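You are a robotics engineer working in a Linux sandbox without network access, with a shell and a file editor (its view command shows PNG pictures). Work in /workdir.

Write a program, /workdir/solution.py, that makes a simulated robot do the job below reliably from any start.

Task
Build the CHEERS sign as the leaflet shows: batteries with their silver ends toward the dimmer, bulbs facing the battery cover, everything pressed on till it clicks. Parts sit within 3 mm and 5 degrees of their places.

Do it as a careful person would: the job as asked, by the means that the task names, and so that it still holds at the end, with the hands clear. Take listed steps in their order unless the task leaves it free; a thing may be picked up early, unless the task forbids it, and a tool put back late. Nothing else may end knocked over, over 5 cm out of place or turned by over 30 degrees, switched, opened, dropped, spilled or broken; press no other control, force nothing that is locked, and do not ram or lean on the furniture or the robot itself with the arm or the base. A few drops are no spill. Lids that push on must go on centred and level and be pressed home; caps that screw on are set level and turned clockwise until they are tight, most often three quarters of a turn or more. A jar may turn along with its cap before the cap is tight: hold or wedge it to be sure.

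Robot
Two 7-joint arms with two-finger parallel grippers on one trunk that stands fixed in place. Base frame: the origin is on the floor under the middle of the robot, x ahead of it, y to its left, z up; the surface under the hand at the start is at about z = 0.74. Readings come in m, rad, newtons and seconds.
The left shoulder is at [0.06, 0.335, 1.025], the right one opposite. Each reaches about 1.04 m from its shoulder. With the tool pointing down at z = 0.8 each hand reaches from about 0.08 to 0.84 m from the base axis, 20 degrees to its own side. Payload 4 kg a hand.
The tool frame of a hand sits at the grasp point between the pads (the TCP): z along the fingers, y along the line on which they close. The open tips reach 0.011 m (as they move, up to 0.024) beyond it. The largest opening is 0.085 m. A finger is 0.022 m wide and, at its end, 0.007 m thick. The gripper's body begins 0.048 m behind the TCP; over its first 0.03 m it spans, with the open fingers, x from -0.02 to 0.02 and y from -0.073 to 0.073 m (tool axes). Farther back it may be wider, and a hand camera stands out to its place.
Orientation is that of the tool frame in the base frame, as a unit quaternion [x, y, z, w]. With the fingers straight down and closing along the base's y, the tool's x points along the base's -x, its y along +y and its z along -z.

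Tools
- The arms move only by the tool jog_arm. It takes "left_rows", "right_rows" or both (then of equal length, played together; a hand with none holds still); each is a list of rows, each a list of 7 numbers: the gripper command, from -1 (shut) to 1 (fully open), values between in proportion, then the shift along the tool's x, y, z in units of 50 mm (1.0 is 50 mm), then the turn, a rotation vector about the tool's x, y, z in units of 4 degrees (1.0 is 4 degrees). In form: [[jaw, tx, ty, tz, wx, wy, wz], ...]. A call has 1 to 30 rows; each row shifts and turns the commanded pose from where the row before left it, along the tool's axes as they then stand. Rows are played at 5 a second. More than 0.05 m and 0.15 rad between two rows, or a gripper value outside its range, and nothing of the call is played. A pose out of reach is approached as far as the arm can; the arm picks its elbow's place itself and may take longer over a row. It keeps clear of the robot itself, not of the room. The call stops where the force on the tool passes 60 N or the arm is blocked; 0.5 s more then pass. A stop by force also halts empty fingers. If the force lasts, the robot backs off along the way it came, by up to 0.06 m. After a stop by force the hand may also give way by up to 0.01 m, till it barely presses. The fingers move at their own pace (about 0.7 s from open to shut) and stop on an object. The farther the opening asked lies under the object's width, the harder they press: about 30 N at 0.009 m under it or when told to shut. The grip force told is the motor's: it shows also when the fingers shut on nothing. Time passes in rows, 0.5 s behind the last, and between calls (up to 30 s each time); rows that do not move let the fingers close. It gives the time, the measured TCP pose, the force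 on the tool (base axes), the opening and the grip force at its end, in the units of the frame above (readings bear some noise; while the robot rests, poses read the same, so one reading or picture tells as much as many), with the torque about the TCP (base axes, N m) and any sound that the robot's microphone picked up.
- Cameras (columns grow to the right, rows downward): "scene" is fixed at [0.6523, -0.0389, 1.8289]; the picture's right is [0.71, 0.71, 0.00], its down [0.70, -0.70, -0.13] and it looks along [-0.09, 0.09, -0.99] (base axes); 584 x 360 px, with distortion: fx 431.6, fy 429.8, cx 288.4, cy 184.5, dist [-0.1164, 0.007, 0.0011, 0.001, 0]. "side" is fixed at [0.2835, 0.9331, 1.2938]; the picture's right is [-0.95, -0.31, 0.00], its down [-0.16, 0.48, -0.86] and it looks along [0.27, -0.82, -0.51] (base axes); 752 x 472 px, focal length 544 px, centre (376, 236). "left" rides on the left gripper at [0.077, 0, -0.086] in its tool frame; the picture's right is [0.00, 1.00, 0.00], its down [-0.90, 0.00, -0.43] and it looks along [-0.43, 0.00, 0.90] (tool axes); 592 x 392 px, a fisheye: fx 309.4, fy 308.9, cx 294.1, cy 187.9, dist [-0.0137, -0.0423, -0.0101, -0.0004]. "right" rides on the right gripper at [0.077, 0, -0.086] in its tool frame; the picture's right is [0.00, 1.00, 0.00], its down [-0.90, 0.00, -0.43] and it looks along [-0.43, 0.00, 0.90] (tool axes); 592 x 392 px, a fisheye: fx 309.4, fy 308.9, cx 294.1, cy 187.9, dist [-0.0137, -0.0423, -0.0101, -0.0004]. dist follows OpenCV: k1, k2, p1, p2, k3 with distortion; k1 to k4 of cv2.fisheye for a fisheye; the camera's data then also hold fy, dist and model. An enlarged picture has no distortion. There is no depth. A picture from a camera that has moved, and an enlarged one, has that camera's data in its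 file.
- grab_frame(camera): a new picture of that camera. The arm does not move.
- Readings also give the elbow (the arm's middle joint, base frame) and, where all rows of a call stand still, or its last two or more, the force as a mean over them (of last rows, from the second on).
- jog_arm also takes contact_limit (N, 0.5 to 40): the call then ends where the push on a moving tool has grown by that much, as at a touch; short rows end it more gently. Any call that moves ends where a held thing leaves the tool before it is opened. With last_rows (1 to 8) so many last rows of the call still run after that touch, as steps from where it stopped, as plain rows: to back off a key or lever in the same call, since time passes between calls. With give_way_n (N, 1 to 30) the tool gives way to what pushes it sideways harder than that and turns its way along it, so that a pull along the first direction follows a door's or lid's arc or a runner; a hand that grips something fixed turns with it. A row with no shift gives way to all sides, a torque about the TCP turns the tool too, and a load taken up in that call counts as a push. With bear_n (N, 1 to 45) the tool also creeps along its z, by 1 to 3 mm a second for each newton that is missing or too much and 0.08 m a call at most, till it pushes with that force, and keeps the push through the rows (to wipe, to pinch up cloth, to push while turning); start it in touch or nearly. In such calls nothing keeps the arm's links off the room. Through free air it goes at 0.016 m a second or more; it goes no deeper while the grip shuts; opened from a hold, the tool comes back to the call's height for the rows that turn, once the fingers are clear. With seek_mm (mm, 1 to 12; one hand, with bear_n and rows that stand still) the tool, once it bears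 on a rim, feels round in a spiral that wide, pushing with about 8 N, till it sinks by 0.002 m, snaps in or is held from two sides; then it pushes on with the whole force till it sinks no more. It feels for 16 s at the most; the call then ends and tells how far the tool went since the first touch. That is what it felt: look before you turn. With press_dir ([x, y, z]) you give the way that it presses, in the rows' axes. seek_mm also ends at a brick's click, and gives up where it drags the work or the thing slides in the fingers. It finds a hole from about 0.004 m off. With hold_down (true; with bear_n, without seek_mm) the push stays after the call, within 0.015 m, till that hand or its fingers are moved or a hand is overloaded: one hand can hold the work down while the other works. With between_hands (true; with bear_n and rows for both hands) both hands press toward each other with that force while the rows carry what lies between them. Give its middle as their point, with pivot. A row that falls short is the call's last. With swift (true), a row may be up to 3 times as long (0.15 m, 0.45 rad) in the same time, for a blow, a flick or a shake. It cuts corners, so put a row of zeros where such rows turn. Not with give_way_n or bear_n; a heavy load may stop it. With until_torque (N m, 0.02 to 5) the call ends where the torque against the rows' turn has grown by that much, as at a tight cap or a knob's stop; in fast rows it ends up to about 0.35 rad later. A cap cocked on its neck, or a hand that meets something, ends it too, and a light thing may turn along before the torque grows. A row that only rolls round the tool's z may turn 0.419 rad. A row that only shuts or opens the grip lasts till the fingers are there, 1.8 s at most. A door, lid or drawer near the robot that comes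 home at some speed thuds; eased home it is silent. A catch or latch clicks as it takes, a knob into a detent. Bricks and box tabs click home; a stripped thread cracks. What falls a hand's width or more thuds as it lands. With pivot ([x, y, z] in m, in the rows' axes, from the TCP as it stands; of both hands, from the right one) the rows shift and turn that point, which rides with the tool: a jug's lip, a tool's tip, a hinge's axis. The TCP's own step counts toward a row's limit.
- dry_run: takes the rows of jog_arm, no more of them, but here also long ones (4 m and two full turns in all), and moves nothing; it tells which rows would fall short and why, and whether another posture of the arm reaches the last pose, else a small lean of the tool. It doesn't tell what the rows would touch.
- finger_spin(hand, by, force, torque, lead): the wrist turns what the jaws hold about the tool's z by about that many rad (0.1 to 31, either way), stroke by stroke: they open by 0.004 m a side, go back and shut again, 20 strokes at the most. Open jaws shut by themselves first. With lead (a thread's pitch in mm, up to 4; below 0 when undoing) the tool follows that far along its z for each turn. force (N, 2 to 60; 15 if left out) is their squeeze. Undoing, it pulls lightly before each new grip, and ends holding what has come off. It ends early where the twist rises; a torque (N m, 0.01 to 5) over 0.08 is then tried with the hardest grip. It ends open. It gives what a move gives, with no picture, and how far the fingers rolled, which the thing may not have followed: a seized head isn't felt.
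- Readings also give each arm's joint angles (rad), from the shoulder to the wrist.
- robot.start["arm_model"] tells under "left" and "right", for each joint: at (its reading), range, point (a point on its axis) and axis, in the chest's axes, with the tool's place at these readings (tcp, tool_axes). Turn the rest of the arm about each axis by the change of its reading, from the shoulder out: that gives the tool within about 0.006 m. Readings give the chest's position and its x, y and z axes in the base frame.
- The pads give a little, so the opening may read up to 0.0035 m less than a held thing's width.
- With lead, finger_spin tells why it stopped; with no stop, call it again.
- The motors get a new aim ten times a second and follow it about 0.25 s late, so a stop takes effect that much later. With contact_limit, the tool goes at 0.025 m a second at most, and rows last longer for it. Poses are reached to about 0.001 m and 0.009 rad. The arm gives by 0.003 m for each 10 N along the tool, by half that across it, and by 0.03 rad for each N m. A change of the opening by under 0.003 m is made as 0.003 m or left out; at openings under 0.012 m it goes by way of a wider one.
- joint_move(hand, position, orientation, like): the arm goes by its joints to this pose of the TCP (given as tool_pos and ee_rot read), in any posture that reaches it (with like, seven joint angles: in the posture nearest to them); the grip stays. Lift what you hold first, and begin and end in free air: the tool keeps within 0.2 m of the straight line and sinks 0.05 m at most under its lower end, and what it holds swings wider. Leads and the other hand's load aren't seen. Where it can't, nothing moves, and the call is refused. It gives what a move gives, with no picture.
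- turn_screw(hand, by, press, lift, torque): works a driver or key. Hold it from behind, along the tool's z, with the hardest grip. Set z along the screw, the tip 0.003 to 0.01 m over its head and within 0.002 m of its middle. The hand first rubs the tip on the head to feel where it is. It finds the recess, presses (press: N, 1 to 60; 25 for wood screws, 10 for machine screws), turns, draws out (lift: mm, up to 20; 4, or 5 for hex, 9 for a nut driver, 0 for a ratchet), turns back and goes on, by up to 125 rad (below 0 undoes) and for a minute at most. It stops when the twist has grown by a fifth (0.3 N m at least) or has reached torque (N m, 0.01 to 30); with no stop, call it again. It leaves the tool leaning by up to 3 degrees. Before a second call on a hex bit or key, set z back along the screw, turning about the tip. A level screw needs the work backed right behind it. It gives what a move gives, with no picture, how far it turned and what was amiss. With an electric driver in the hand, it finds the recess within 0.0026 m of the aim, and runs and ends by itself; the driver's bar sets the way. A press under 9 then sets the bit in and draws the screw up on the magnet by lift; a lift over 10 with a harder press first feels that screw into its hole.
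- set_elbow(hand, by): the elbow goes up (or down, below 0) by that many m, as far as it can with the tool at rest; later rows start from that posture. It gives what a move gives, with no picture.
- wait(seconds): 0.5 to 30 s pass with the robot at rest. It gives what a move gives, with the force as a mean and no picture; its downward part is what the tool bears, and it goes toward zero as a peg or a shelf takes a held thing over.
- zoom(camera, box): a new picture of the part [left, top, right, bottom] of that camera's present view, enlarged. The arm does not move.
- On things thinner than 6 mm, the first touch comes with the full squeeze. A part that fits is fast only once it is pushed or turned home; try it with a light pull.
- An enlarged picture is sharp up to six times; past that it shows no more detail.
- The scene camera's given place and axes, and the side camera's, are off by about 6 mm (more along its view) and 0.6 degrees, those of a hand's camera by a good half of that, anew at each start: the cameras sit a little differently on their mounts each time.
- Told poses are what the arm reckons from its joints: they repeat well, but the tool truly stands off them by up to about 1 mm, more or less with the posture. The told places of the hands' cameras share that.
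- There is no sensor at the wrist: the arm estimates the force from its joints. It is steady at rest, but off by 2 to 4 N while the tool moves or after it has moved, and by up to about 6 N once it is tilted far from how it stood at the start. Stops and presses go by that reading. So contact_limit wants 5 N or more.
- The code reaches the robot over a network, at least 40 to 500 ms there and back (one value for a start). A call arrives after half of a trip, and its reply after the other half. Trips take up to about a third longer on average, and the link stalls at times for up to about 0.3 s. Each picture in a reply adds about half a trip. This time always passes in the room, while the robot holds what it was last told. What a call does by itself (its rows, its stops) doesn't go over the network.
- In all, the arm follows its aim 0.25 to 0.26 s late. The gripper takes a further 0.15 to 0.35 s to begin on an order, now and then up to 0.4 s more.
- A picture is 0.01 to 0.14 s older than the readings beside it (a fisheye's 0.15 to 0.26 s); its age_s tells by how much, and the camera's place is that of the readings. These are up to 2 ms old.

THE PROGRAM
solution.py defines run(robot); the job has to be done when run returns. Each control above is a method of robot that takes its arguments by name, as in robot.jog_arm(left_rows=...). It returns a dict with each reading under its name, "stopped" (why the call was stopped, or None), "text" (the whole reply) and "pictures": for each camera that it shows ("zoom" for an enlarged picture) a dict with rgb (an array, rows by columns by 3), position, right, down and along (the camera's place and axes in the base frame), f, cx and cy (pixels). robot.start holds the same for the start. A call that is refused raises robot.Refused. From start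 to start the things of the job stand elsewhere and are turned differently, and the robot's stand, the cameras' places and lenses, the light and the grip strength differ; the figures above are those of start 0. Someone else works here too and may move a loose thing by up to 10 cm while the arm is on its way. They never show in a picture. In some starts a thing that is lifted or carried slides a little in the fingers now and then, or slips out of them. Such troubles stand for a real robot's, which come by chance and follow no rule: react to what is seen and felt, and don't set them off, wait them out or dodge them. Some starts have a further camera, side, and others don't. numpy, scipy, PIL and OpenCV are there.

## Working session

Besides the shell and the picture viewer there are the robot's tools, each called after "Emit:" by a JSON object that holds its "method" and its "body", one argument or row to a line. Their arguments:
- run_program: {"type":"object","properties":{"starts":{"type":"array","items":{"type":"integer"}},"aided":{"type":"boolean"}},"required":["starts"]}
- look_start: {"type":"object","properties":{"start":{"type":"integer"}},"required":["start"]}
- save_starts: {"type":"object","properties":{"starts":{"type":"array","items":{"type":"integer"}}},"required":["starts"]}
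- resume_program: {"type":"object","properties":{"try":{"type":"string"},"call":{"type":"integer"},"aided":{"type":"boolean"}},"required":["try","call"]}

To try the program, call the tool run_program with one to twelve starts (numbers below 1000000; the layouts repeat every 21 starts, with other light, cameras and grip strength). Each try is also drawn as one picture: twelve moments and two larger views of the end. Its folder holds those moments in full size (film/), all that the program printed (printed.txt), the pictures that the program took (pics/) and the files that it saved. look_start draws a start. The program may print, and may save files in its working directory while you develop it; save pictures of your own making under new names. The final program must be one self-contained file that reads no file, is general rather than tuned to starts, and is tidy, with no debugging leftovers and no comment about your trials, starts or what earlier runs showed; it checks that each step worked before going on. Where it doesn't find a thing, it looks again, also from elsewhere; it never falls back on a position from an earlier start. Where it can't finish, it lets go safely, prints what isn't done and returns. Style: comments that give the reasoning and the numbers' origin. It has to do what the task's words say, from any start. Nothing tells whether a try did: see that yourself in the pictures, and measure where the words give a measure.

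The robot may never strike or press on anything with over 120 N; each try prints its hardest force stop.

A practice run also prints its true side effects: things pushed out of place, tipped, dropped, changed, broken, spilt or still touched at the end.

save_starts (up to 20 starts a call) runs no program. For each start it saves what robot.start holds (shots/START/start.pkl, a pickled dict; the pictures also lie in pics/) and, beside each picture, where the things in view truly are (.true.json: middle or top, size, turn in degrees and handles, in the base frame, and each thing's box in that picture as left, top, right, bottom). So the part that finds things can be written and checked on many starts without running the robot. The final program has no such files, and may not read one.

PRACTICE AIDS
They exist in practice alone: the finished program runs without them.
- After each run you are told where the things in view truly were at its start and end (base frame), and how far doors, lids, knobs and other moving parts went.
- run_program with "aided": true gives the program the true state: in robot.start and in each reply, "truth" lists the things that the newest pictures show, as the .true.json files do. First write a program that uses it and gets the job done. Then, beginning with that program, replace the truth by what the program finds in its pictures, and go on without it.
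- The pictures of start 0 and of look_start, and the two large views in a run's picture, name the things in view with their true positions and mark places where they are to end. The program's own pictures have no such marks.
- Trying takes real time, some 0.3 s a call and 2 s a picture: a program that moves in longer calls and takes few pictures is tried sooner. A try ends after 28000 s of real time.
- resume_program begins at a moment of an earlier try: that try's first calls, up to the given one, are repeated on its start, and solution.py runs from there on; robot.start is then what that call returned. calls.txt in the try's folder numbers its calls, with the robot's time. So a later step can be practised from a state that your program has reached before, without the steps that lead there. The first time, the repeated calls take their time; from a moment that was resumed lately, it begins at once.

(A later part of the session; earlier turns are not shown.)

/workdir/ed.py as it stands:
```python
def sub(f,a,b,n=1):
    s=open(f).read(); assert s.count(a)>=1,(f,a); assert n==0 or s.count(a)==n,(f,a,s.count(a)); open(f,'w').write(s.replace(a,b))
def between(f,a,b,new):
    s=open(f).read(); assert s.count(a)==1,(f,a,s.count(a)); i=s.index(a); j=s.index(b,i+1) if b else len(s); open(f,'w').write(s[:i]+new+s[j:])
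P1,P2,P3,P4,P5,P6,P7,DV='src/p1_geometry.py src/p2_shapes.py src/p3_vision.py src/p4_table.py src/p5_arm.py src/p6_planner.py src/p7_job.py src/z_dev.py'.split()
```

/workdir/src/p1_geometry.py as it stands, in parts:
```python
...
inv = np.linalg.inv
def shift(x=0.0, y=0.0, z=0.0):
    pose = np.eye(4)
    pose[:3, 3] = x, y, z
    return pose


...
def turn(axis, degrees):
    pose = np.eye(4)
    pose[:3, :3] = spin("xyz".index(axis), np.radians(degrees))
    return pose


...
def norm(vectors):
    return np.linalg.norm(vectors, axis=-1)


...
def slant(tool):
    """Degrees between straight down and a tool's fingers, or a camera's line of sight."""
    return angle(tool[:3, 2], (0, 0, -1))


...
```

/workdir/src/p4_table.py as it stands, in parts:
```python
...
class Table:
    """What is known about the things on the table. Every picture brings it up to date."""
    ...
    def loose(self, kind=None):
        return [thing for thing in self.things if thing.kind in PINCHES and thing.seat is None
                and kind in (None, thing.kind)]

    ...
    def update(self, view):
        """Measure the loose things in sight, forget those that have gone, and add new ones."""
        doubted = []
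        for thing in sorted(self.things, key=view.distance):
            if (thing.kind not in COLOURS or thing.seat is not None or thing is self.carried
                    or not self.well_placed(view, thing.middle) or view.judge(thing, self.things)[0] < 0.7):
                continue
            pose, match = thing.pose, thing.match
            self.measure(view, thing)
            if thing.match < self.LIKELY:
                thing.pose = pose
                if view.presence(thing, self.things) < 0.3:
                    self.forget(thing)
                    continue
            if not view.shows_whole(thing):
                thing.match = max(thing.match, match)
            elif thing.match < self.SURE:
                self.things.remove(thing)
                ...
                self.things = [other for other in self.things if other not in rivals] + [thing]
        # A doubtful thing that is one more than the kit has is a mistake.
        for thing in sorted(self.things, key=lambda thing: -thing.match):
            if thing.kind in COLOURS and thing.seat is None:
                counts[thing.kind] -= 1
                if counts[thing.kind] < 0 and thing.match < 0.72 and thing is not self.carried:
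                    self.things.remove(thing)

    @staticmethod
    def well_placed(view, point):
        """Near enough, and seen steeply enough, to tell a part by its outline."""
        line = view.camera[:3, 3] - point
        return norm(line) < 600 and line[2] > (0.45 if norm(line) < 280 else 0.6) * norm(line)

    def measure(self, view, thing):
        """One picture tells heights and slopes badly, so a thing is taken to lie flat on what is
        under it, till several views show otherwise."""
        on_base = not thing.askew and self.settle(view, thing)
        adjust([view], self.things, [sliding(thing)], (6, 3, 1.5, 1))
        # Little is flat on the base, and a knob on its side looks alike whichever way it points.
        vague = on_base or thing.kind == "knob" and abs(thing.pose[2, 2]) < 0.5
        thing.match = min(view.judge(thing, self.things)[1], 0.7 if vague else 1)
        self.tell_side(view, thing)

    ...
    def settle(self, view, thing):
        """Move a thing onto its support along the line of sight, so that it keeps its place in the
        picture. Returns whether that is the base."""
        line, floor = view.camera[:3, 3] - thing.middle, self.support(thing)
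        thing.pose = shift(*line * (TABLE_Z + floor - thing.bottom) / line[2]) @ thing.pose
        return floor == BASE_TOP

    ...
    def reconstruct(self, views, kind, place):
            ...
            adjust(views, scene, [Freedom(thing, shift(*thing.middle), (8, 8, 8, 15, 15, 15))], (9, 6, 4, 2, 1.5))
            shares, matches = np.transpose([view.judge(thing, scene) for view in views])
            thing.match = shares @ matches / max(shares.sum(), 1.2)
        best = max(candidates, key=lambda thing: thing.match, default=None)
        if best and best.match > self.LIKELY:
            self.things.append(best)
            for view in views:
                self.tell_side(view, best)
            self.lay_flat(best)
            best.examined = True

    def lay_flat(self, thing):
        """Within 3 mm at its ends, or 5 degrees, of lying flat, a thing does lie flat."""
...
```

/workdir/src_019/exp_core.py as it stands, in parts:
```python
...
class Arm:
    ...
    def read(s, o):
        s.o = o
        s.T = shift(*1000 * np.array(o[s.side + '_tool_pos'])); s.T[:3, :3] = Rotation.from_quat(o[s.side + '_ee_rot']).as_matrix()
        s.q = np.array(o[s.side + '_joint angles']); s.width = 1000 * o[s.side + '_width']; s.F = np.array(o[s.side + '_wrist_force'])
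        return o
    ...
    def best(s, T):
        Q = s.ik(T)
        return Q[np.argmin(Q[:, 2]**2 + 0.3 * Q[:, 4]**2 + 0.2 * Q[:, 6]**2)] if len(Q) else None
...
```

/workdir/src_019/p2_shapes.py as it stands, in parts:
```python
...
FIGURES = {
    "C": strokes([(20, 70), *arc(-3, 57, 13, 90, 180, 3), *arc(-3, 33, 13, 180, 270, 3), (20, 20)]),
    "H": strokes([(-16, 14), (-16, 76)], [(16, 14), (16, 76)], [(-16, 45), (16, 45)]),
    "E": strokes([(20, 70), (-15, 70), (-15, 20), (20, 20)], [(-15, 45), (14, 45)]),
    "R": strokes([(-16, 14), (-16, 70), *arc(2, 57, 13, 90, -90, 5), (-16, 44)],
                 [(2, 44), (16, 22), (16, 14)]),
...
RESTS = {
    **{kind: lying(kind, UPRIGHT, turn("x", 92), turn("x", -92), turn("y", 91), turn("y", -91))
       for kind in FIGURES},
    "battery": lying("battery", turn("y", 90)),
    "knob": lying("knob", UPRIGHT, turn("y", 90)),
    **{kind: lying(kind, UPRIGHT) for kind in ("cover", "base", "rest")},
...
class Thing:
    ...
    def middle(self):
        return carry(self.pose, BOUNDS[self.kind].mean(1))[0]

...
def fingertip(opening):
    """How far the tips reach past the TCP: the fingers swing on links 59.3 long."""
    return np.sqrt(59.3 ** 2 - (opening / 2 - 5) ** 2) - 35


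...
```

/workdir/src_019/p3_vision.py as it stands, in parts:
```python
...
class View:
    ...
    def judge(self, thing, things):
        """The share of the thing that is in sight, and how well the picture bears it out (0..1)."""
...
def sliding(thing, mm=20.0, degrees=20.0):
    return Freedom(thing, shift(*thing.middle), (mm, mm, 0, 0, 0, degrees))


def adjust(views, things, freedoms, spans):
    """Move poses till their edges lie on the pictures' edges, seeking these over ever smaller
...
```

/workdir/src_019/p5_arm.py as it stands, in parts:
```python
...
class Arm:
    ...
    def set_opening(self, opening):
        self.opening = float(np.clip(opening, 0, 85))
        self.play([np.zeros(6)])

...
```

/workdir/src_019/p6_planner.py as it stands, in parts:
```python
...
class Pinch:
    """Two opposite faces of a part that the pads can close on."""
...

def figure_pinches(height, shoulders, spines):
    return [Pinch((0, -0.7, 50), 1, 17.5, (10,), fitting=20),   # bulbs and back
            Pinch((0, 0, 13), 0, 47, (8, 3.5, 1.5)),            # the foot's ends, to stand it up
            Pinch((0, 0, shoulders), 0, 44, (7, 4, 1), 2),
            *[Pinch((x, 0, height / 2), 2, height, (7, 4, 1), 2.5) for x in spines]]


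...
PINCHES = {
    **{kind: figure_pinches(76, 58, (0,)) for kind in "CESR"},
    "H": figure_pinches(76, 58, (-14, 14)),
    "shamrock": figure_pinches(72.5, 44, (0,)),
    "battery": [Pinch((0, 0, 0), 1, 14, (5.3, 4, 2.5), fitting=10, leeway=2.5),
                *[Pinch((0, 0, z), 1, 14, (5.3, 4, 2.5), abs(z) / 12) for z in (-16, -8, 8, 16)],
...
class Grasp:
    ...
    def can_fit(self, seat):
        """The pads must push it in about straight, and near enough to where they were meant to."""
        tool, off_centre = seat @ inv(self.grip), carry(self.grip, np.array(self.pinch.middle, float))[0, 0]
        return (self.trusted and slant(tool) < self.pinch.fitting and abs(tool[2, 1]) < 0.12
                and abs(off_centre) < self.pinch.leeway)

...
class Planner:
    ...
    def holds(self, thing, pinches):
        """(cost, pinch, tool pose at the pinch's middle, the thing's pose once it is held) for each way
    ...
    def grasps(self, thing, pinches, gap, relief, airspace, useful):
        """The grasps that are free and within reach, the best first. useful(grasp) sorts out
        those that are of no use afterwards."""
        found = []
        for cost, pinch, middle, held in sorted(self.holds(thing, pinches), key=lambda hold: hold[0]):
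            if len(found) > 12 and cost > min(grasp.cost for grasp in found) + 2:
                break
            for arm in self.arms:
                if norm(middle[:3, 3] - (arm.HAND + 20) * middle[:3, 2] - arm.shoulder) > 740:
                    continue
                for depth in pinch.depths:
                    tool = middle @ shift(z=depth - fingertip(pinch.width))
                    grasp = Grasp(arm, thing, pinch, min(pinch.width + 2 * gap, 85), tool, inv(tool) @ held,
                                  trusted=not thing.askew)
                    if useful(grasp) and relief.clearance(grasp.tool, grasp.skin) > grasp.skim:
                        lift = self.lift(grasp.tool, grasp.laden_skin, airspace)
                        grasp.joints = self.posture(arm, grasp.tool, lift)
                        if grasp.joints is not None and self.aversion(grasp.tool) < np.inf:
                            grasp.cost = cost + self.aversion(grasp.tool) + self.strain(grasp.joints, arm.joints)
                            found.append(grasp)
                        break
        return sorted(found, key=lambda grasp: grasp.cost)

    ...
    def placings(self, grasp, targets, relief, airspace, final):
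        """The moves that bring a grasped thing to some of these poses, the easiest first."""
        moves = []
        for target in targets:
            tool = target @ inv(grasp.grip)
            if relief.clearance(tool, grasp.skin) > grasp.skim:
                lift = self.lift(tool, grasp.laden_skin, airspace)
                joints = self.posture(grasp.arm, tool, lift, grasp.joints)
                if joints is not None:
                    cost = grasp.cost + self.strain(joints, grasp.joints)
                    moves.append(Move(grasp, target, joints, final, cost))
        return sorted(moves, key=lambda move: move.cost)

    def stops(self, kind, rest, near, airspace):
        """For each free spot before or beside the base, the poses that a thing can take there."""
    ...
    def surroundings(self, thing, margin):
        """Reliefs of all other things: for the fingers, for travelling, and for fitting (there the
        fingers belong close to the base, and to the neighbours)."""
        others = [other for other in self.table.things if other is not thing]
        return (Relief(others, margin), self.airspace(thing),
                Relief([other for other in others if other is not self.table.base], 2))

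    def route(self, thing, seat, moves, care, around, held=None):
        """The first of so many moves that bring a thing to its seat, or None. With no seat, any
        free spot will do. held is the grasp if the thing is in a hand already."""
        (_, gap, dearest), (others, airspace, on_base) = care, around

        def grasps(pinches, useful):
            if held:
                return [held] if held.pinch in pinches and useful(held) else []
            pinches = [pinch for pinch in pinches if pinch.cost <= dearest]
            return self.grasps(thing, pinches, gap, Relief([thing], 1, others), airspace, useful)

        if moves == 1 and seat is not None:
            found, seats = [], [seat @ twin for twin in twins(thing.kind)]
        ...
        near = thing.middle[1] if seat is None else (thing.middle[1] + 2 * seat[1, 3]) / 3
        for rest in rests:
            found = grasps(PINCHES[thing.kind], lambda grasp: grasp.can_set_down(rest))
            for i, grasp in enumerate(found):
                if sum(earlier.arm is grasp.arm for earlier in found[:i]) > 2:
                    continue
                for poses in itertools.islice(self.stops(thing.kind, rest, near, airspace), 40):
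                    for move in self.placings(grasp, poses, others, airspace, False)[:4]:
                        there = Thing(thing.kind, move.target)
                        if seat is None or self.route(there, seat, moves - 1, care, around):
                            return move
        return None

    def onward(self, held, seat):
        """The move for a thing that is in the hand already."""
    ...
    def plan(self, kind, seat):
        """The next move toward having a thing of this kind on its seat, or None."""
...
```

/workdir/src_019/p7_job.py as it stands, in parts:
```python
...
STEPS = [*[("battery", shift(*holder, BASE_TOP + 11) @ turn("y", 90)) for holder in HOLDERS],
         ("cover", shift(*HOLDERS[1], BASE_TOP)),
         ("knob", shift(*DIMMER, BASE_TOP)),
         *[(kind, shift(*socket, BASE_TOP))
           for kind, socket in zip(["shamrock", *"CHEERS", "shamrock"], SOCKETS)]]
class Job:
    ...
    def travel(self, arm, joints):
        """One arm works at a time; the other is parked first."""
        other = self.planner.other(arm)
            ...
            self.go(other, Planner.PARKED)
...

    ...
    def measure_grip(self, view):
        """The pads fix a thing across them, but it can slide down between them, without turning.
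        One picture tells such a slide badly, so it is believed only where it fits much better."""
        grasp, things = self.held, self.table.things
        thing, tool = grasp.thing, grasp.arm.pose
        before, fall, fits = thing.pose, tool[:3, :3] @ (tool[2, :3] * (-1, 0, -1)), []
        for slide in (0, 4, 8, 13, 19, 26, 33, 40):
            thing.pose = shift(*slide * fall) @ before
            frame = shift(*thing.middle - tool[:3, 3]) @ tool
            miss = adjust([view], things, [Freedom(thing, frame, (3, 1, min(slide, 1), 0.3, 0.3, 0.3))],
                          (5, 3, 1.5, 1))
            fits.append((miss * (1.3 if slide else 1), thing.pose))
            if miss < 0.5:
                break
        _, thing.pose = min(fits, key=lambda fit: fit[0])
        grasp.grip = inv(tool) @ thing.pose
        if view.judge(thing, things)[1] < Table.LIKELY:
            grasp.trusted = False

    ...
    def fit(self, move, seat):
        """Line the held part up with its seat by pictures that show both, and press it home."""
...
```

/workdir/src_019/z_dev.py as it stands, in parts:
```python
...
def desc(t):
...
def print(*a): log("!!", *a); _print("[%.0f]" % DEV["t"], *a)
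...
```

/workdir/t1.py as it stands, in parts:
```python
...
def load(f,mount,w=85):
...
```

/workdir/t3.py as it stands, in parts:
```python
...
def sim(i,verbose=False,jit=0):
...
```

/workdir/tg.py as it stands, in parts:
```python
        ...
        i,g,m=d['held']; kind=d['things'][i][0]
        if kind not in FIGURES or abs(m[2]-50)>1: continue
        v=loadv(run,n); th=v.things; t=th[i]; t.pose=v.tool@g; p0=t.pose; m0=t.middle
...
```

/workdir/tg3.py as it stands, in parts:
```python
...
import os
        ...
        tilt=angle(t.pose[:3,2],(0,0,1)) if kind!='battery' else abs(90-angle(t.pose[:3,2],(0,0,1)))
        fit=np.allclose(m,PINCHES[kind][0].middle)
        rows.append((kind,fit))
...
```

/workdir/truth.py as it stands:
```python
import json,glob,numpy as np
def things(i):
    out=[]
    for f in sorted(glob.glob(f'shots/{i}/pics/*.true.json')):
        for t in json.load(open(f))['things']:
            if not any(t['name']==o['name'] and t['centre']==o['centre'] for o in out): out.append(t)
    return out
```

```bash
cd /workdir && export OMP_NUM_THREADS=1 && python - <<'E'
from ed import *
between(P4,'''    def measure(self, view, thing):''','''    @staticmethod
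    def tell_side''','''    def measure(self, view, thing, reaches=(6,)):
        """Fit a thing to a view, seeking its edges within each of the reaches (in mm) till it fits
        well. One picture tells heights and slopes badly, so the thing is taken to lie flat on what
        is under it, till several views show otherwise."""
        on_base = not thing.askew and self.settle(view, thing)
        start, fits = thing.pose, []
        for reach in reaches:
            thing.pose = start
            adjust([view], self.things, [sliding(thing)], [span for span in (16, 10, 6, 3, 1.5, 1) if span <= reach])
            fits.append((view.judge(thing, self.things)[1], thing.pose))
            if fits[0][0] > self.SURE:
                break
        thing.match, thing.pose = max(fits, key=lambda fit: fit[0])
        # Little is flat on the base, and a knob on its side looks alike whichever way it points.
        if on_base or thing.kind == "knob" and abs(thing.pose[2, 2]) < 0.5:
            thing.match = min(thing.match, 0.7)
        if thing.match > self.LIKELY:
            self.tell_side(view, thing)

''')
sub(P4,'''            self.measure(view, thing)
            if thing.match < self.LIKELY:''','''            self.measure(view, thing, (6, 16))
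            if thing.match < self.LIKELY:''')
sub(P4,'''            self.lay_flat(best)
            best.examined = True
''','''            self.lay_flat(best)
        for thing in self.loose(kind):
            thing.examined |= norm(thing.middle - place) < 50 or thing is best
''')
sub(P7,'''            fits.append((miss * (1.3 if slide else 1), thing.pose))
''','''            fits.append((miss * (1.3 if slide else 1), slide, thing.pose))
''')
sub(P7,'''        _, thing.pose = min(fits, key=lambda fit: fit[0])
        grasp.grip = inv(tool) @ thing.pose
        if view.judge(thing, things)[1] < Table.LIKELY:
''','''        _, slide, thing.pose = min(fits, key=lambda fit: fit[0])
        grasp.grip = inv(tool) @ thing.pose
        # In a long slide a thing may also swing, which the camera can't see from where it is.
        if slide > 10 or view.judge(thing, things)[1] < Table.LIKELY:
''')
sub(P7,'''        """The pads fix a thing across them, but it can slide down between them, without turning.
        One picture tells such a slide badly, so it is believed only where it fits much better."""''','''        """The pads fix a thing across them, but it can slide down between them. One picture tells
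        such a slide badly, so it is believed only where it fits much better."""''')
sub(P7,'''        if joints is not None:
            self.travel(arm, joints)
        return joints is not None
''','''        if joints is not None:
            self.travel(arm, joints)
            if arm.opening < 85 and not self.held:
                arm.set_opening(85)   # so that the fingers hide less
        return joints is not None
''')
sub(P6,'''def figure_pinches(height, shoulders, spines):
    return [Pinch((0, -0.7, 50), 1, 17.5, (10,), fitting=20),   # bulbs and back
''','''def figure_pinches(height, shoulders, spines, waist=0):
    return [Pinch((waist, -0.7, 47), 1, 17.5, (11,), fitting=20),   # bulbs and back
''')
sub(P6,'''    **{kind: figure_pinches(76, 58, (0,)) for kind in "CESR"},
''','''    **{kind: figure_pinches(76, 58, (0,)) for kind in "ESR"},
    "C": figure_pinches(76, 58, (0,), waist=-8),   # its middle is empty
''')
E
sed -n '/def reconstruct/,/def lay_flat/p' src/p4_table.py | tail -14; sed -i 's/abs(m\[2\]-50)>1/abs(m[2]-48.5)>2/' tg.py; sed -i 's/fit=np.allclose(m,PINCHES\[kind\]\[0\].middle)/fit=norm(np.subtract(m,PINCHES[kind][0].middle))<(9 if kind in FIGURES else .1)/' tg3.py; timeout 570 python t3.py "range(0,20)" 2>&1 | tail -24 | cut -c1-200
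```

```text
            scene = self.things + [thing]
            adjust(views, scene, [Freedom(thing, shift(*thing.middle), (8, 8, 8, 15, 15, 15))], (9, 6, 4, 2, 1.5))
            shares, matches = np.transpose([view.judge(thing, scene) for view in views])
            thing.match = shares @ matches / max(shares.sum(), 1.2)
        best = max(candidates, key=lambda thing: thing.match, default=None)
        if best and best.match > self.LIKELY:
            self.things.append(best)
            for view in views:
                self.tell_side(view, best)
            self.lay_flat(best)
        for thing in self.loose(kind):
            thing.examined |= norm(thing.middle - place) < 50 or thing is best

    def lay_flat(self, thing):
0 bat:L0 bat:L0 bat:R6/6TTL0 cov:L0 kno:L0 sha:R1L0 C:R1L0 H:L1L1L0 E:R1L0 E:L1L1L0 R:L1L0 S:L1L1R0 sha:R1L0 | 13s max 5.8 trav 304 legs 79
1 bat:L0 bat:L0 bat:R0/6 cov:L0 kno:L0 sha:R1L0 C:L1L0 H:L1L0 E:L1L0 E:R1L0 R:L1R0 S:L1R0 sha:R1R1L0 | 7s max 0.9 trav 279 legs 77
```

```bash
cd /workdir && export OMP_NUM_THREADS=1; cat t3.py; timeout 100 python -X faulthandler t3.py "range(2,3)" 2>&1 | tail -24 | cut -c1-200
```

```text
from dev import *
import truth
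ORDER=[("battery",shift(x,y,37)@turn('y',90)) for x,y in HOLDERS]+[("cover",shift(*HOLDERS[1],26)),("knob",shift(*DIMMER,26))]+[(k,shift(*s,26)) for k,s in zip(["shamrock",*"CHEERS","shamrock"],SOCKETS)]
class R: pass
def sim(i,verbose=False,jit=0):
    r=R(); r.start=pickle.load(open(f'shots/{i}/start.pkl','rb'))
    arms=[Arm(r,'left'),Arm(r,'right')]; tb=Table(k for k,_ in STEPS); tb.things=[tthing(t) for t in truth.things(i)]
    for t in tb.things:
        if t.kind in FIGURES: t.pose=raised(t.pose,740-carry(t.pose,CORNERS[t.kind])[:,2].min())
    tb.base=next((t for t in tb.things if t.kind=='base'),None)
    if tb.base is None:
        tb.base=Thing('base',shift(605,150,740)@turn('z',-90)); tb.things+=[tb.base,Thing('rest',shift(715,150,740)@turn('z',-90))]
    if jit:
        rng=np.random.default_rng(jit+i)
        for t in tb.loose():
            for _ in range(20):
                a=rng.uniform(0,6.28); P=shift(*(t.middle+rng.uniform(0,100)*np.array([np.cos(a),np.sin(a),0])))@turn('z',rng.uniform(-40,40))@shift(*-t.middle)@t.pose
                if Relief([o for o in tb.things if o is not t],1).clearance(P,thing_skin(t.kind))>-3 and rng.random()<.3 and P[0,3]<tb.base.pose[0,3]+230: t.pose=P; break
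    pl=Planner(arms,tb)
    for a in arms: a.joints=pl.PARKED
    out=[];t0=time.time();tmax=0;trav=0;nl=0
    for kind,seat in ORDER:
        s=kind[:3]+':'
        for n in range(6):
            t1=time.time(); m=pl.plan(kind,tb.base.pose@seat); tmax=max(tmax,time.time()-t1)
            if m is None: s+='FAIL'; break
            g=m.grasp; a=g.arm; o=pl.other(a)
            try:
                w=[o.joints]+pl.way(o,pl.PARKED,gripper_skin(85,0),pl.airspace()); o.joints=pl.PARKED; trav+=abs(np.diff(w,axis=0)).max(1).sum()
                w=[a.joints]+pl.way(a,g.joints,g.skin,pl.airspace()); a.joints=g.joints; trav+=abs(np.diff(w,axis=0)).max(1).sum(); nl+=len(w)-1
                w=[a.joints]+pl.way(a,m.joints,g.laden_skin,pl.airspace(g.thing)); a.joints=m.joints; trav+=abs(np.diff(w,axis=0)).max(1).sum(); nl+=len(w)-1
            except Setback:
                s+='NOWAY'; print('noway',kind,a.side,'o',o.joints,'a',a.joints,'pick',g.joints,'put',m.joints,'\n',o.chain(o.joints)[1][0][[3,6,9]].round().tolist(),a.chain(a.joints)[1][0][[3,6,9]].round().tolist(),tb.base.pose[:2,3])
                return
            lean=np.degrees(np.arcsin(abs(g.tool[2,1])))
            s+=('' if g.thing.kind==kind else '('+g.thing.kind+')')+a.side[0].upper()+str(PINCHES[g.thing.kind].index(g.pinch))+('/%d'%round(lean) if lean>3 else '')+{7:'',5:'t',3.5:'T',2.5:'TT'}.get((g.opening-g.pinch.width)/2,'')
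            if verbose: print(kind,a.side,g.pinch,'slant',round(slant(g.tool)),round(slant(m.target@inv(g.grip))),g.thing.middle,Thing(g.thing.kind,m.target).middle,g.joints,m.joints)
            g.thing.pose=m.target
            if m.final: g.thing.seat=seat; break
        out.append(s)
    print(i,' '.join(out),'| %.0fs max %.1f trav %.0f legs %d'%(time.time()-t0,tmax,trav/.33,nl),flush=True)
if __name__=='__main__':
    for i in eval(sys.argv[1]): sim(i,len(sys.argv)>2 and sys.argv[2]=='v',int(sys.argv[3]) if len(sys.argv)>3 else 0)
```

```bash
cd /workdir && export OMP_NUM_THREADS=1 && timeout 40 python -u t3.py "range(2,3)" v 2>&1 | tail -5 | cut -c1-250
```

```text
E right Pinch(middle=(0, 0, 13), axis=0, width=47, depths=(8, 3.5, 1.5), cost=0, fitting=0, leeway=7) slant 0 0 [423.   150.   750.64] [405.   150.   750.64] [ 0.89  0.92  0.    1.11  0.    1.11 -0.94] [ 0.92  0.82  0.    1.33  0.    0.99 -2.49]
E left Pinch(middle=(0, 0, 13), axis=0, width=47, depths=(8, 3.5, 1.5), cost=0, fitting=0, leeway=7) slant 33 59 [405.   150.   750.64] [405. 150. 778.] [-0.07  0.58 -0.2   2.18 -0.98  0.57 -0.77] [ 1.25  0.95  0.2   1.78  0.72  1.2  -2.67]
E left Pinch(middle=(0, -0.7, 47), axis=1, width=17.5, depths=(11,), cost=0, fitting=20, leeway=7) slant 0 0 [405. 150. 778.] [582. 123. 804.] [0.48 0.43 0.   1.97 0.   0.74 0.05] [ 0.38  0.69  0.    1.26  0.    1.19 -1.95]
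R left Pinch(middle=(0, 0, 13), axis=0, width=47, depths=(8, 3.5, 1.5), cost=0, fitting=0, leeway=7) slant 33 59 [627.   489.   750.64] [405. 190. 778.] [-0.06  1.09  0.    0.9   0.47  1.5   0.87] [ 1.21  0.91  0.2   1.91  0.78  1.12 -2.74]
R left Pinch(middle=(0, -0.7, 47), axis=1, width=17.5, depths=(11,), cost=0, fitting=20, leeway=7) slant 0 0 [405. 190. 778.] [582.  69. 804.] [0.38 0.41 0.   2.02 0.   0.72 0.14] [ 0.46  0.75  0.    1.16  0.    1.24 -2.03]
```

```bash
cd /workdir && export OMP_NUM_THREADS=1 && cat > /tmp/x.py <<'E'
from dev import *
class R: pass
r=R(); r.start=pickle.load(open('shots/2/start.pkl','rb'))
arms=[Arm(r,'left'),Arm(r,'right')]
for bx in (555,605,655):
  for by in (50,100,150,200,250):
    tb=Table(k for k,_ in STEPS); tb.base=Thing('base',shift(bx,by,740)@turn('z',-90)); tb.things=[tb.base]
    pl=Planner(arms,tb); out=''
    for a in arms: a.joints=pl.PARKED
    for kind,seat in STEPS:
        goal=tb.base.pose@seat; s=set()
        if kind in FIGURES:
            pin=PINCHES[kind][0]; t=Thing(kind,goal); _,air,onb=pl.surroundings(t,2)
            for cost,p,mid,held in pl.holds(t,[pin]):
                tool=mid@shift(z=pin.depths[0]-fingertip(pin.width))
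                for a in arms:
                    g=Grasp(a,t,pin,31.5,tool,inv(tool)@held,joints=a.joints)
                    if g.can_fit(goal) and pl.placings(g,[goal],onb,air,True): s.add((a.side[0],round(cost,2)))
            out+=' %s:%s'%(kind[0],'/'.join('%s%d'%(x,sum(k==x for k,c in s)) for x in 'lr'))
        tb.things.append(Thing(kind,goal,seat))
    print(bx,by,out,flush=True)
E
cp /tmp/x.py t15.py; timeout 300 python t15.py; timeout 20 python -c "
import faulthandler;faulthandler.dump_traceback_later(15)
from t3 import *
sim(2)" 2>&1 | tail -12
```

```text
555 50  s:l12/r0 C:l12/r4 H:l12/r8 E:l12/r12 E:l12/r12 R:l12/r12 S:l12/r12 s:l8/r12
555 100  s:l12/r0 C:l12/r0 H:l12/r4 E:l12/r12 E:l12/r12 R:l12/r12 S:l12/r12 s:l12/r12
555 150  s:l12/r0 C:l12/r0 H:l12/r0 E:l12/r8 E:l12/r12 R:l12/r12 S:l12/r12 s:l12/r12
555 200  s:l12/r0 C:l12/r0 H:l12/r0 E:l12/r0 E:l12/r8 R:l12/r12 S:l12/r12 s:l12/r12
555 250  s:l12/r0 C:l12/r0 H:l12/r0 E:l12/r0 E:l12/r4 R:l12/r8 S:l12/r12 s:l12/r12
605 50  s:l12/r0 C:l12/r0 H:l12/r4 E:l12/r8 E:l12/r12 R:l12/r12 S:l8/r12 s:l4/r12
605 100  s:l12/r0 C:l12/r0 H:l12/r0 E:l12/r4 E:l12/r8 R:l12/r12 S:l12/r12 s:l8/r12
605 150  s:l12/r0 C:l12/r0 H:l12/r0 E:l12/r0 E:l12/r4 R:l12/r8 S:l12/r12 s:l12/r12
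605 200  s:l12/r0 C:l12/r0 H:l12/r0 E:l12/r0 E:l12/r0 R:l12/r4 S:l12/r12 s:l12/r12
605 250  s:l12/r0 C:l12/r0 H:l12/r0 E:l12/r0 E:l12/r0 R:l12/r0 S:l12/r8 s:l12/r12
655 50  s:l12/r0 C:l12/r0 H:l12/r0 E:l12/r4 E:l12/r8 R:l4/r12 S:l0/r12 s:l0/r12
655 100  s:l12/r0 C:l12/r0 H:l12/r0 E:l12/r0 E:l12/r4 R:l12/r8 S:l4/r12 s:l0/r12
655 150  s:l12/r0 C:l12/r0 H:l12/r0 E:l12/r0 E:l12/r0 R:l12/r4 S:l12/r8 s:l4/r12
655 200  s:l12/r0 C:l12/r0 H:l12/r0 E:l12/r0 E:l12/r0 R:l12/r0 S:l12/r4 s:l8/r8
655 250  s:l12/r0 C:l12/r0 H:l12/r0 E:l12/r0 E:l12/r0 R:l12/r0 S:l12/r0 s:l12/r4
Timeout (0:00:15)!
Thread 0x00007fea9ad2a780 (most recent call first):
  File "<string>", line 1176 in clearance
  File "<string>", line 1354 in grasps
  File "<string>", line 1416 in grasps
  File "<string>", line 1420 in route
  File "<string>", line 1443 in route
  File "<string>", line 1443 in route
  File "<string>", line 1464 in plan
  File "/workdir/t3.py", line 25 in sim
  File "<string>", line 4 in <module>
```

```bash
cd /workdir && export OMP_NUM_THREADS=1 && timeout 60 python -u -c "
from t3 import *
f=Planner.route; N=[0]
def g(s,thing,seat,moves,care,around,held=None):
    r=f(s,thing,seat,moves,care,around,held)
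    if thing.kind=='S':
        N[0]+=1
        if N[0]<30 or N[0]%100==0: print(N[0],moves,care,desc(thing),bool(r))
        if N[0]==600: print([desc(t) for t in s.table.things]); sys.exit()
    return r
Planner.route=g
sim(2)" 2>&1 | cut -c1-1500
```

```text
1 1 (9, 7, 1.9) S [451.   250.   750.64] yaw -161.0 up [ 0.    1.   -0.03] False
2 2 (9, 7, 1.9) S [451.   250.   750.64] yaw -161.0 up [ 0.    1.   -0.03] False
3 3 (9, 7, 1.9) S [451.   250.   750.64] yaw -161.0 up [ 0.    1.   -0.03] False
4 1 (4, 5, 1.9) S [451.   250.   750.64] yaw -161.0 up [ 0.    1.   -0.03] False
5 2 (4, 5, 1.9) S [451.   250.   750.64] yaw -161.0 up [ 0.    1.   -0.03] False
6 2 (4, 5, 1.9) S [405.   110.   750.64] yaw 120.0 up [ 0.    1.   -0.03] False
7 2 (4, 5, 1.9) S [405.   110.   750.64] yaw 90.0 up [ 0.    1.   -0.03] False
8 1 (4, 5, 1.9) S [375.  30. 778.] yaw -30.0 up [0. 0. 1.] False
9 1 (4, 5, 1.9) S [375.  70. 778.] yaw -30.0 up [0. 0. 1.] False
10 1 (4, 5, 1.9) S [405. -10. 778.] yaw -30.0 up [0. 0. 1.] False
11 1 (4, 5, 1.9) S [375. -10. 778.] yaw -30.0 up [0. 0. 1.] False
12 1 (4, 5, 1.9) S [435.  70. 778.] yaw 0.0 up [0. 0. 1.] False
13 1 (4, 5, 1.9) S [405. 110. 778.] yaw 0.0 up [0. 0. 1.] False
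14 1 (4, 5, 1.9) S [375. 110. 778.] yaw -30.0 up [0. 0. 1.] False
15 1 (4, 5, 1.9) S [345.  30. 778.] yaw -90.0 up [0. 0. 1.] False
16 1 (4, 5, 1.9) S [345.  30. 778.] yaw -60.0 up [0. 0. 1.] False
17 1 (4, 5, 1.9) S [345.  30. 778.] yaw -30.0 up [0. 0. 1.] False
18 1 (4, 5, 1.9) S [345.  70. 778.] yaw -90.0 up [0. 0. 1.] False
19 1 (4, 5, 1.9) S [345.  70. 778.] yaw -60.0 up [0. 0. 1.] False
20 1 (4, 5, 1.9) S [345.  70. 778.] yaw -30.0 up [0. 0. 1.] False
21 1 (4, 5, 1.9) S [435. 110. 778.] yaw 0.0 up [0. 0. 1.] False
22 1 (4, 5, 1.9) S [345. -10. 778.] yaw -90.0 up [0. 0. 1.] False
23 1 (4, 5, 1.9) S [345. -10. 778.] yaw -60.0 up [0. 0. 1.] False
24 1 (4, 5, 1.9) S [345. -10. 778.] yaw -30.0 up [0. 0. 1.] False
25 1 (4, 5, 1.9) S [405. -50. 778.] yaw -30.0 up [0. 0. 1.] False
26 1 (4, 5, 1.9) S [345. 110. 778.] yaw -150.0 up [0. 0. 1.] False
27 1 (4, 5, 1.9) S [345. 110. 778.] yaw -90.0 up [0. 0. 1.] False
28 1 (4, 5, 1.9) S [345. 110. 778.] yaw -60.0 up [0. 0. 1.] False
29 1 (4, 5, 1.9) S [345. 110. 778.] yaw -30.0 up [0. 0. 1.] False
100 1 (4, 5, 1.9) S [345.  30. 778.] yaw -60.0 up [0. 0. 1.] False
200 1 (4, 5, 1.9) S [345.  70. 778.] yaw -150.0 up [0. 0. 1.] False
300 1 (4, 5, 1.9) S [435. -90. 778.] yaw 0.0 up [0. 0. 1.] False
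400 1 (4, 5, 1.9) S [435. -50. 778.] yaw 0.0 up [0. 0. 1.] False
500 1 (4, 5, 1.9) S [405. 190. 778.] yaw 150.0 up [0. 0. 1.] False
600 1 (4, 5, 1.9) S [345. 110. 778.] yaw -60.0 up [0. 0. 1.] False
['battery [531.   251.35 777.  ] yaw -90.0 up [-1.  0.  0.]', 'battery [531.   135.35 777.  ] yaw -90.0 up [-1.  0.  0.]', 'battery [531.   193.35 777.  ] yaw -90.0 up [-1.  0.  0.]', 'cover [531.  193.  777.5] yaw -90.0 up [0. 0. 1.]', 'knob [531.   20.  774.6] yaw -45.0 up [0. 0. 1.]', 'shamrock [ 572.25 -276.02  750.71] yaw -95.0 up [ 0.    1.   -0.03]', 'C [582. 285. 804.] yaw -90.0 up [0. 0. 1.]', 'H [582. 231. 804.] yaw -90.0 up [0. 0. 1.]', 'E [582. 177. 804.] yaw -90.0 up [0. 0. 1.]', 'E [582. 123. 804.] yaw -90.0 up [0. 0. 1.]', 'R [582.  69. 804.] yaw -90.0 up [0. 0. 1.]', 'S [451.   250.   750.64] yaw -161.0 up [ 0.    1.   -0.03]', 'shamrock [582.   339.   802.25] yaw -90.0 up [0. 0. 1.]', 'base [555.  150.  762.5] yaw -90.0 up [0. 0. 1.]', 'rest [665. 150. 743.] yaw -90.0 up [0. 0. 1.]']
```

```bash
cd /workdir && export OMP_NUM_THREADS=1 && python - <<'E'
from ed import *
sub(P6,"Pinch((waist, -0.7, 47), 1, 17.5, (11,), fitting=20)","Pinch((waist, -0.7, 50), 1, 17.5, (10,), fitting=20)")
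E
cat > t16.py <<'E'
from t3 import *
f=Planner.route; N=[0,0]; S=[]
def g(s,thing,seat,moves,care,around,held=None):
    top=N[1]==0
    if top: N[0]=0
    N[0]+=1; N[1]+=1
    r=f(s,thing,seat,moves,care,around,held); N[1]-=1
    if top: S.append((N[0],bool(r),thing.kind,moves))
    return r
Planner.route=g
for i in eval(sys.argv[1]): sim(i,False,int(sys.argv[2]))
print(sorted(x for x in S if x[1])[-12:]); print(sorted(x for x in S if not x[1])[-12:])
E
(timeout 560 python t16.py "range(20)" 100 > /tmp/a.txt 2>&1 &); timeout 560 python t16.py "range(20)" 0 2>&1 | tail -6 | cut -c1-400; sleep 45; tail -22 /tmp/a.txt | cut -c1-400
```

```text
16 bat:L0 bat:R0 bat:L0 cov:L0/6 kno:L0 sha:L1L0 C:R1L0 H:L1L1L0 E:R1L0 E:L1L1L0 R:L1L0 S:L1R1L0 sha:R1L0 | 7s max 0.6 trav 306 legs 79
17 bat:L0 bat:L0 bat:L0 cov:L0 kno:L0 sha:L1L1L0 C:R1L0 H:L1L0 E:L1L0 E:L1L0 R:L1L1L0 S:L1L0 sha:R1R1L0 | 7s max 0.8 trav 281 legs 91
18 bat:L0 bat:R0 bat:R6tL0 cov:L0/6 kno:R0 sha:R1L0 C:R1L0 H:L2tR1L0 E:L1L0 E:R1L0 R:L1L1R0 S:L1R0 sha:R1R0 | 8s max 1.4 trav 306 legs 79
19 bat:L0 bat:L0 bat:R0R0 cov:L0/6 kno:R0 sha:R1L0 C:R1L0 H:L1L1L0 E:L1L0 E:R1L0 R:L1L0 S:L1R0 sha:R1R0 | 6s max 0.3 trav 304 legs 75
[(5, True, 'E', 3), (5, True, 'E', 3), (5, True, 'E', 3), (5, True, 'H', 3), (5, True, 'H', 3), (5, True, 'H', 3), (5, True, 'S', 3), (5, True, 'S', 3), (6, True, 'H', 3), (6, True, 'R', 3), (6, True, 'S', 3), (6, True, 'battery', 2)]
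[(1, False, 'shamrock', 2), (1, False, 'shamrock', 2), (1, False, 'shamrock', 2), (1, False, 'shamrock', 2), (1, False, 'shamrock', 2), (1, False, 'shamrock', 2), (1, False, 'shamrock', 2), (1, False, 'shamrock', 2), (1, False, 'shamrock', 3), (1, False, 'shamrock', 3), (1, False, 'shamrock', 3), (1, False, 'shamrock', 3)]
0 bat:L0 bat:L1L0 bat:L1TTL0 cov:L0 kno:L0 sha:R1L0 C:R1L0 H:L2tL1TL0 E:R1L0 E:L1L1L0 R:L1L0 S:L1L1R0 sha:R1L0 | 16s max 5.9 trav 295 legs 89
1 bat:L0 bat:R0 bat:L6tL0 cov:L0 kno:L0 sha:R1L0 C:L1L0 H:L1L1L0 E:R1L0 E:L1L1L0 R:L1L1R0 S:L1R0 sha:R1R1L0 | 11s max 1.7 trav 311 legs 82
2 bat:L0 bat:L0 bat:L0 cov:L0 kno:L0 sha:R1L0 C:R1L0 H:L1L0 E:L1L0 E:L1L1L0 R:L1L1R0 S:L1L1R0 sha:R1L0 | 7s max 0.6 trav 307 legs 79
3 bat:L0 bat:L4L0 bat:R0tR0 cov:L0 kno:R0 sha:L1L0 C:R1L1L0 H:L1L1L0 E:L1L1L0 E:R1L1R0 R:L1tL1R0 S:L1R0 sha:R1L0 | 10s max 0.7 trav 361 legs 87
4 bat:L3L0 bat:L2tL0 bat:L5tL0 cov:L0/6 kno:L0 sha:R1L1L0 C:R1L1L0 H:L1TL0 E:L1L0 E:R1L1L0 R:L1L0 S:L1L1R0 sha:R2tR1L0 | 15s max 2.4 trav 310 legs 105
5 bat:L0 bat:L0 bat:L2L0 cov:R0L0 kno:L0 sha:R1L0 C:R1R1L0 H:L1tL1L0 E:R1L0 E:L1R1L0 R:L2tL0 S:L1L1R0 sha:R1R0 | 9s max 0.7 trav 311 legs 91
6 bat:L0 bat:R0 bat:R0 cov:L0 kno:R0 sha:R1L0 C:R1L0 H:L1L0 E:L1L0 E:L1L1L0 R:L1L0 S:L1L1L0 sha:R1R1L0 | 7s max 0.7 trav 302 legs 81
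7 bat:L0 bat:L3R0 bat:L6tL0 cov:R2L0 kno:R0 sha:R1L1L0 C:R1L1L0 H:L1L0 E:R1R1L0 E:L1L1R0 R:L1R0 S:L1R0 sha:R1L1R0 | 11s max 1.4 trav 365 legs 89
8 bat:L0 bat:L0 bat:L0 cov:L0 kno:L0 sha:L1L0 C:R1L1L0 H:L1L0 E:R1R1L0 E:L1/6TL1L0 R:L1L1L0 S:L1L1L0 sha:R1L1R0 | 10s max 1.2 trav 301 legs 97
9 bat:L0 bat:L0 bat:L6tL0 cov:L0 kno:L0 sha:R1L0 C:R1L1L0 H:L1L1L0 E:R1L0 E:L1L0 R:L1L1L0 S:L1L0 sha:R1R1L0 | 10s max 1.5 trav 325 legs 89
10 bat:L0 bat:L0 bat:R0 cov:R0L0 kno:R0 sha:R1L0 C:R1L0 H:L1/6tL1L0 E:R1L0 E:L1L1L0 R:L1L0 S:L1L1R0 sha:R1L0 | 7s max 0.6 trav 314 legs 72
11 bat:L0 bat:L0 bat:R3L0 cov:L0 kno:L0 sha:R1L0 C:R1L0 H:L2tL0 E:L1L0 E:L1L0 R:L1tL0 S:L1TL0 sha:R2TR0 | 10s max 1.1 trav 244 legs 88
12 bat:L0 bat:L0 bat:R2tR0 cov:L0 kno:R0 sha:R1L0 C:R1R1L0 H:L1L1L0 E:R1R1L0 E:L2tL0 R:L1L1R0 S:L1R0 sha:R1R0 | 9s max 0.9 trav 312 legs 86
13 bat:L0 bat:L0 bat:R0 cov:L0 kno:R0 sha:R1L0 C:R1L0 H:L1tL0 E:R1L1L0 E:L1L1L0 R:L1L1R0 S:L1L0 sha:R1L0 | 8s max 0.7 trav 293 legs 80
14 bat:L0 bat:L0 bat:L0 cov:L0/6 kno:L0 sha:R1L0 C:L2tL0 H:L1/6tL1L0 E:L1L0 E:L1L1L0 R:L1L1L0 S:L1L0 sha:R1L1R0 | 8s max 1.0 trav 300 legs 100
15 bat:L0 bat:L0 bat:L1L0 cov:L0 kno:R0 sha:R1L0 C:R1L0 H:L1L1L0 E:L1L0 E:R1R1L0 R:L1R0 S:L1L1R0 sha:R1R1L0 | 8s max 0.6 trav 304 legs 81
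16 bat:L0 bat:L0 bat:FAIL cov:L0/6 kno:L0T sha:R1L0 C:R1L0 H:L1L1L0 E:L1L0 E:R3L1L0 R:L1L0 S:L1R1L0 sha:R1L0 | 10s max 2.0 trav 282 legs 82
17 bat:L0 bat:L0 bat:R4L0 cov:L0 kno:L0 sha:L1L1L0 C:L1/6tL1L0 H:L1L0 E:R1L0 E:L1L0 R:L1L1L0 S:L1L0 sha:R1R1L0 | 7s max 0.7 trav 309 legs 91
18 bat:L0 bat:R0 bat:R5tR0 cov:L0 kno:R0 sha:L1L0 C:R1L0 H:L1tR1L0 E:R1L0 E:L1L0 R:L1R0 S:L1R0 sha:R1R0 | 7s max 1.1 trav 330 legs 78
19 bat:L0 bat:L0 bat:R0R0 cov:R2L0 kno:R0 sha:R1L0 C:R1tL1L0 H:L1L1L0 E:L1L0 E:R1L0 R:L1L0 S:L1L1R0 sha:R1R0 | 7s max 0.5 trav 302 legs 87
[(5, True, 'E', 3), (5, True, 'E', 3), (5, True, 'E', 3), (5, True, 'H', 3), (5, True, 'H', 3), (5, True, 'R', 3), (5, True, 'R', 3), (6, True, 'E', 3), (6, True, 'E', 3), (6, True, 'E', 3), (14, True, 'H', 3), (22, True, 'R', 3)]
[(1, False, 'shamrock', 2), (1, False, 'shamrock', 2), (1, False, 'shamrock', 2), (1, False, 'shamrock', 2), (1, False, 'shamrock', 3), (1, False, 'shamrock', 3), (1, False, 'shamrock', 3), (1, False, 'shamrock', 3), (1, False, 'shamrock', 3), (1, False, 'shamrock', 3), (1, False, 'shamrock', 3), (1, False, 'shamrock', 3)]
```

```bash
cd /workdir && export OMP_NUM_THREADS=1 && python - <<'E'
from ed import *
sub(P6,'''    def route(self, thing, seat, moves, care, around, held=None):
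        """The first of so many moves that bring a thing to its seat, or None. With no seat, any
        free spot will do. held is the grasp if the thing is in a hand already."""
        (_, gap, dearest), (others, airspace, on_base) = care, around
''','''    def route(self, thing, seat, moves, care, around, held=None, tried=None):
        """The first of so many moves that bring a thing to its seat, or None. With no seat, any
        free spot will do. held is the grasp if the thing is in a hand already. tried counts the
        stops that are followed up: where 60 lead nowhere, thousands more would only take time."""
        (_, gap, dearest), (others, airspace, on_base) = care, around
        tried = tried or itertools.count()
''')
sub(P6,'''                        there = Thing(thing.kind, move.target)
                        if seat is None or self.route(there, seat, moves - 1, care, around):
                            return move
''','''                        there = Thing(thing.kind, move.target)
                        if next(tried) > 60:
                            return None
                        if seat is None or self.route(there, seat, moves - 1, care, around, tried=tried):
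                            return move
''')
E
python - <<'E'
exec(open('t3.py').read().split("if __name__")[0])
f=Planner.plan
def g(s,k,seat):
    r=f(s,k,seat)
    if r is None: print([desc(t) for t in s.table.things if t.seat is None])
    return r
Planner.plan=g
sim(16,False,100)
E
```

```text
['battery [831.26 -31.2  747.  ] yaw -124.8 up [-1.  0.  0.]', 'cover [782. 199. 751.] yaw -94.0 up [0. 0. 1.]', 'knob [539.31 197.91 748.6 ] yaw -102.1 up [0. 0. 1.]', 'shamrock [ 522.58 -197.76  750.71] yaw -121.7 up [ 0.    1.   -0.03]', 'C [ 342.81 -191.38  750.64] yaw 109.6 up [ 0.    1.   -0.03]', 'H [729.92 479.56 750.64] yaw 117.2 up [ 0.    1.   -0.03]', 'E [442.3  396.69 750.64] yaw 119.4 up [ 0.    1.   -0.03]', 'E [ 588.77 -219.31  750.64] yaw -6.2 up [ 0.    1.   -0.03]', 'R [505.98 601.42 750.64] yaw 169.6 up [ 0.    1.   -0.03]', 'S [554.22 419.53 750.64] yaw 81.5 up [ 0.    1.   -0.03]', 'shamrock [704.73 -83.61 750.71] yaw -33.1 up [ 0.    1.   -0.03]', 'base [605.  150.  762.5] yaw -90.0 up [0. 0. 1.]', 'rest [715. 150. 743.] yaw -90.0 up [0. 0. 1.]']
16 bat:L0 bat:L0 bat:FAIL cov:L0/6 kno:L0T sha:R1L0 C:R1L0 H:L1L1L0 E:L1L0 E:R3L1L0 R:L1L0 S:L1R1L0 sha:R1L0 | 10s max 2.1 trav 282 legs 82
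```

```bash
cd /workdir && export OMP_NUM_THREADS=1 && python - <<'E'
from ed import *
sub(P6,'''            for arm in self.arms:
                if norm(middle[:3, 3] - (arm.HAND + 20) * middle[:3, 2] - arm.shoulder) > 740:
                    continue
                for depth in pinch.depths:
''','''            # The last resort, for a thing far off, is to hold it by the lower corner of slanted pads.
            corner = min(pinch.depths[0] - 11 * abs(middle[2, 0]), pinch.depths[-1])
            for arm in self.arms:
                if norm(middle[:3, 3] - (arm.HAND + 20) * middle[:3, 2] - arm.shoulder) > 740:
                    continue
                for depth in pinch.depths + (corner,) * (gap == self.CARE[-1][1]):
''')
E
cat > t17.py <<'E'
from dev import *
class R: pass
r=R(); r.start=pickle.load(open('shots/2/start.pkl','rb'))
arms=[Arm(r,'left'),Arm(r,'right')]
for a in arms: a.joints=Planner.PARKED
for kind in sys.argv[1:]:
  seat=next(s for k,s in STEPS if k==kind)
  for x in (800,830,860,890):
    out=''
    for yaw in range(0,360 if kind in FIGURES else 180 if kind!='knob' else 1,30 if kind not in FIGURES else 45):
        tb=Table(k for k,_ in STEPS); tb.base=Thing('base',shift(605,150,740)@turn('z',-90)); tb.things=[tb.base,Thing(kind,shift(x,0,740)@turn('z',yaw)@RESTS[kind][kind in FIGURES])]
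        pl=Planner(arms,tb); t0=time.time(); m=pl.plan(kind,tb.base.pose@seat)
        out+=' %d:%s'%(yaw,'%d/%.0f/%g(%.0fs)'%(PINCHES[kind].index(m.grasp.pinch),slant(m.grasp.tool),(m.grasp.opening-m.grasp.pinch.width)/2,time.time()-t0) if m else 'FAIL')
    print(kind,x,'r %.0f'%np.hypot(x-60,330),out,flush=True)
E
timeout 500 python t17.py battery knob cover H shamrock
```

```text
battery 800 r 810  0:1/16/7(0s) 30:2/16/7(0s) 60:7/16/5(1s) 90:6/24/2.5(2s) 120:7/16/5(1s) 150:3/16/7(0s)
battery 830 r 838  0:0/33/2.5(2s) 30:0/33/2.5(1s) 60:0/33/2.5(1s) 90:6/33/2.5(1s) 120:0/33/2.5(1s) 150:0/24/2.5(1s)
battery 860 r 865  0:0/33/2.5(1s) 30:0/33/2.5(1s) 60:6/33/2.5(1s) 90:6/33/2.5(1s) 120:6/33/2.5(1s) 150:0/33/2.5(1s)
battery 890 r 893  0:2/33/2.5(1s) 30:0/33/2.5(1s) 60:6/33/2.5(1s) 90:FAIL 120:6/33/2.5(1s) 150:0/33/2.5(1s)
knob 800 r 810  0:0/24/7(0s)
knob 830 r 838  0:0/24/7(0s)
knob 860 r 865  0:0/33/7(1s)
knob 890 r 893  0:0/33/7(2s)
cover 800 r 810  0:0/17/7(0s) 30:0/17/7(0s) 60:0/33/7(0s) 90:1/33/7(0s) 120:0/33/7(0s) 150:0/17/7(0s)
cover 830 r 838  0:0/33/7(0s) 30:0/33/7(0s) 60:0/33/7(0s) 90:FAIL 120:0/33/7(0s) 150:0/33/7(0s)
cover 860 r 865  0:0/33/7(0s) 30:0/33/7(0s) 60:0/42/7(0s) 90:FAIL 120:0/42/7(0s) 150:0/33/7(0s)
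cover 890 r 893  0:0/42/7(0s) 30:0/42/7(0s) 60:2/42/7(0s) 90:FAIL 120:2/42/7(0s) 150:0/42/7(0s)
H 800 r 810  0:3/24/4.5(1s) 45:1/24/7(0s) 90:1/24/7(0s) 135:1/24/7(0s) 180:4/24/4.5(1s) 225:1/33/7(0s) 270:1/33/7(0s) 315:1/33/7(0s)
H 830 r 838  0:3/24/4.5(1s) 45:1/24/7(0s) 90:1/24/7(0s) 135:1/24/7(0s) 180:4/24/4.5(1s) 225:1/33/7(0s) 270:1/33/7(0s) 315:1/33/7(0s)
H 860 r 865  0:3/33/4.5(0s) 45:1/33/7(0s) 90:1/33/7(0s) 135:1/33/7(0s) 180:4/33/4.5(0s) 225:1/42/7(0s) 270:1/42/7(0s) 315:1/42/7(0s)
H 890 r 893  0:3/33/4.5(0s) 45:1/33/7(0s) 90:1/33/7(0s) 135:1/33/7(0s) 180:4/33/4.5(0s) 225:1/42/7(0s) 270:1/42/7(0s) 315:1/42/7(0s)
shamrock 800 r 810  0:3/24/5(1s) 45:1/24/7(0s) 90:1/24/7(0s) 135:1/24/7(0s) 180:3/24/5(1s) 225:1/33/7(0s) 270:1/33/7(0s) 315:1/33/7(0s)
shamrock 830 r 838  0:3/33/5(0s) 45:1/24/7(0s) 90:1/24/7(0s) 135:1/24/7(0s) 180:3/33/5(1s) 225:1/33/7(0s) 270:1/33/7(0s) 315:1/33/7(0s)
shamrock 860 r 865  0:3/33/5(0s) 45:1/33/7(0s) 90:1/33/7(0s) 135:1/33/7(0s) 180:3/33/5(1s) 225:1/42/7(0s) 270:1/42/7(0s) 315:1/42/7(0s)
shamrock 890 r 893  0:FAIL 45:1/33/7(0s) 90:1/33/7(0s) 135:1/33/7(0s) 180:FAIL 225:1/42/7(0s) 270:1/42/7(0s) 315:1/42/7(0s)
```

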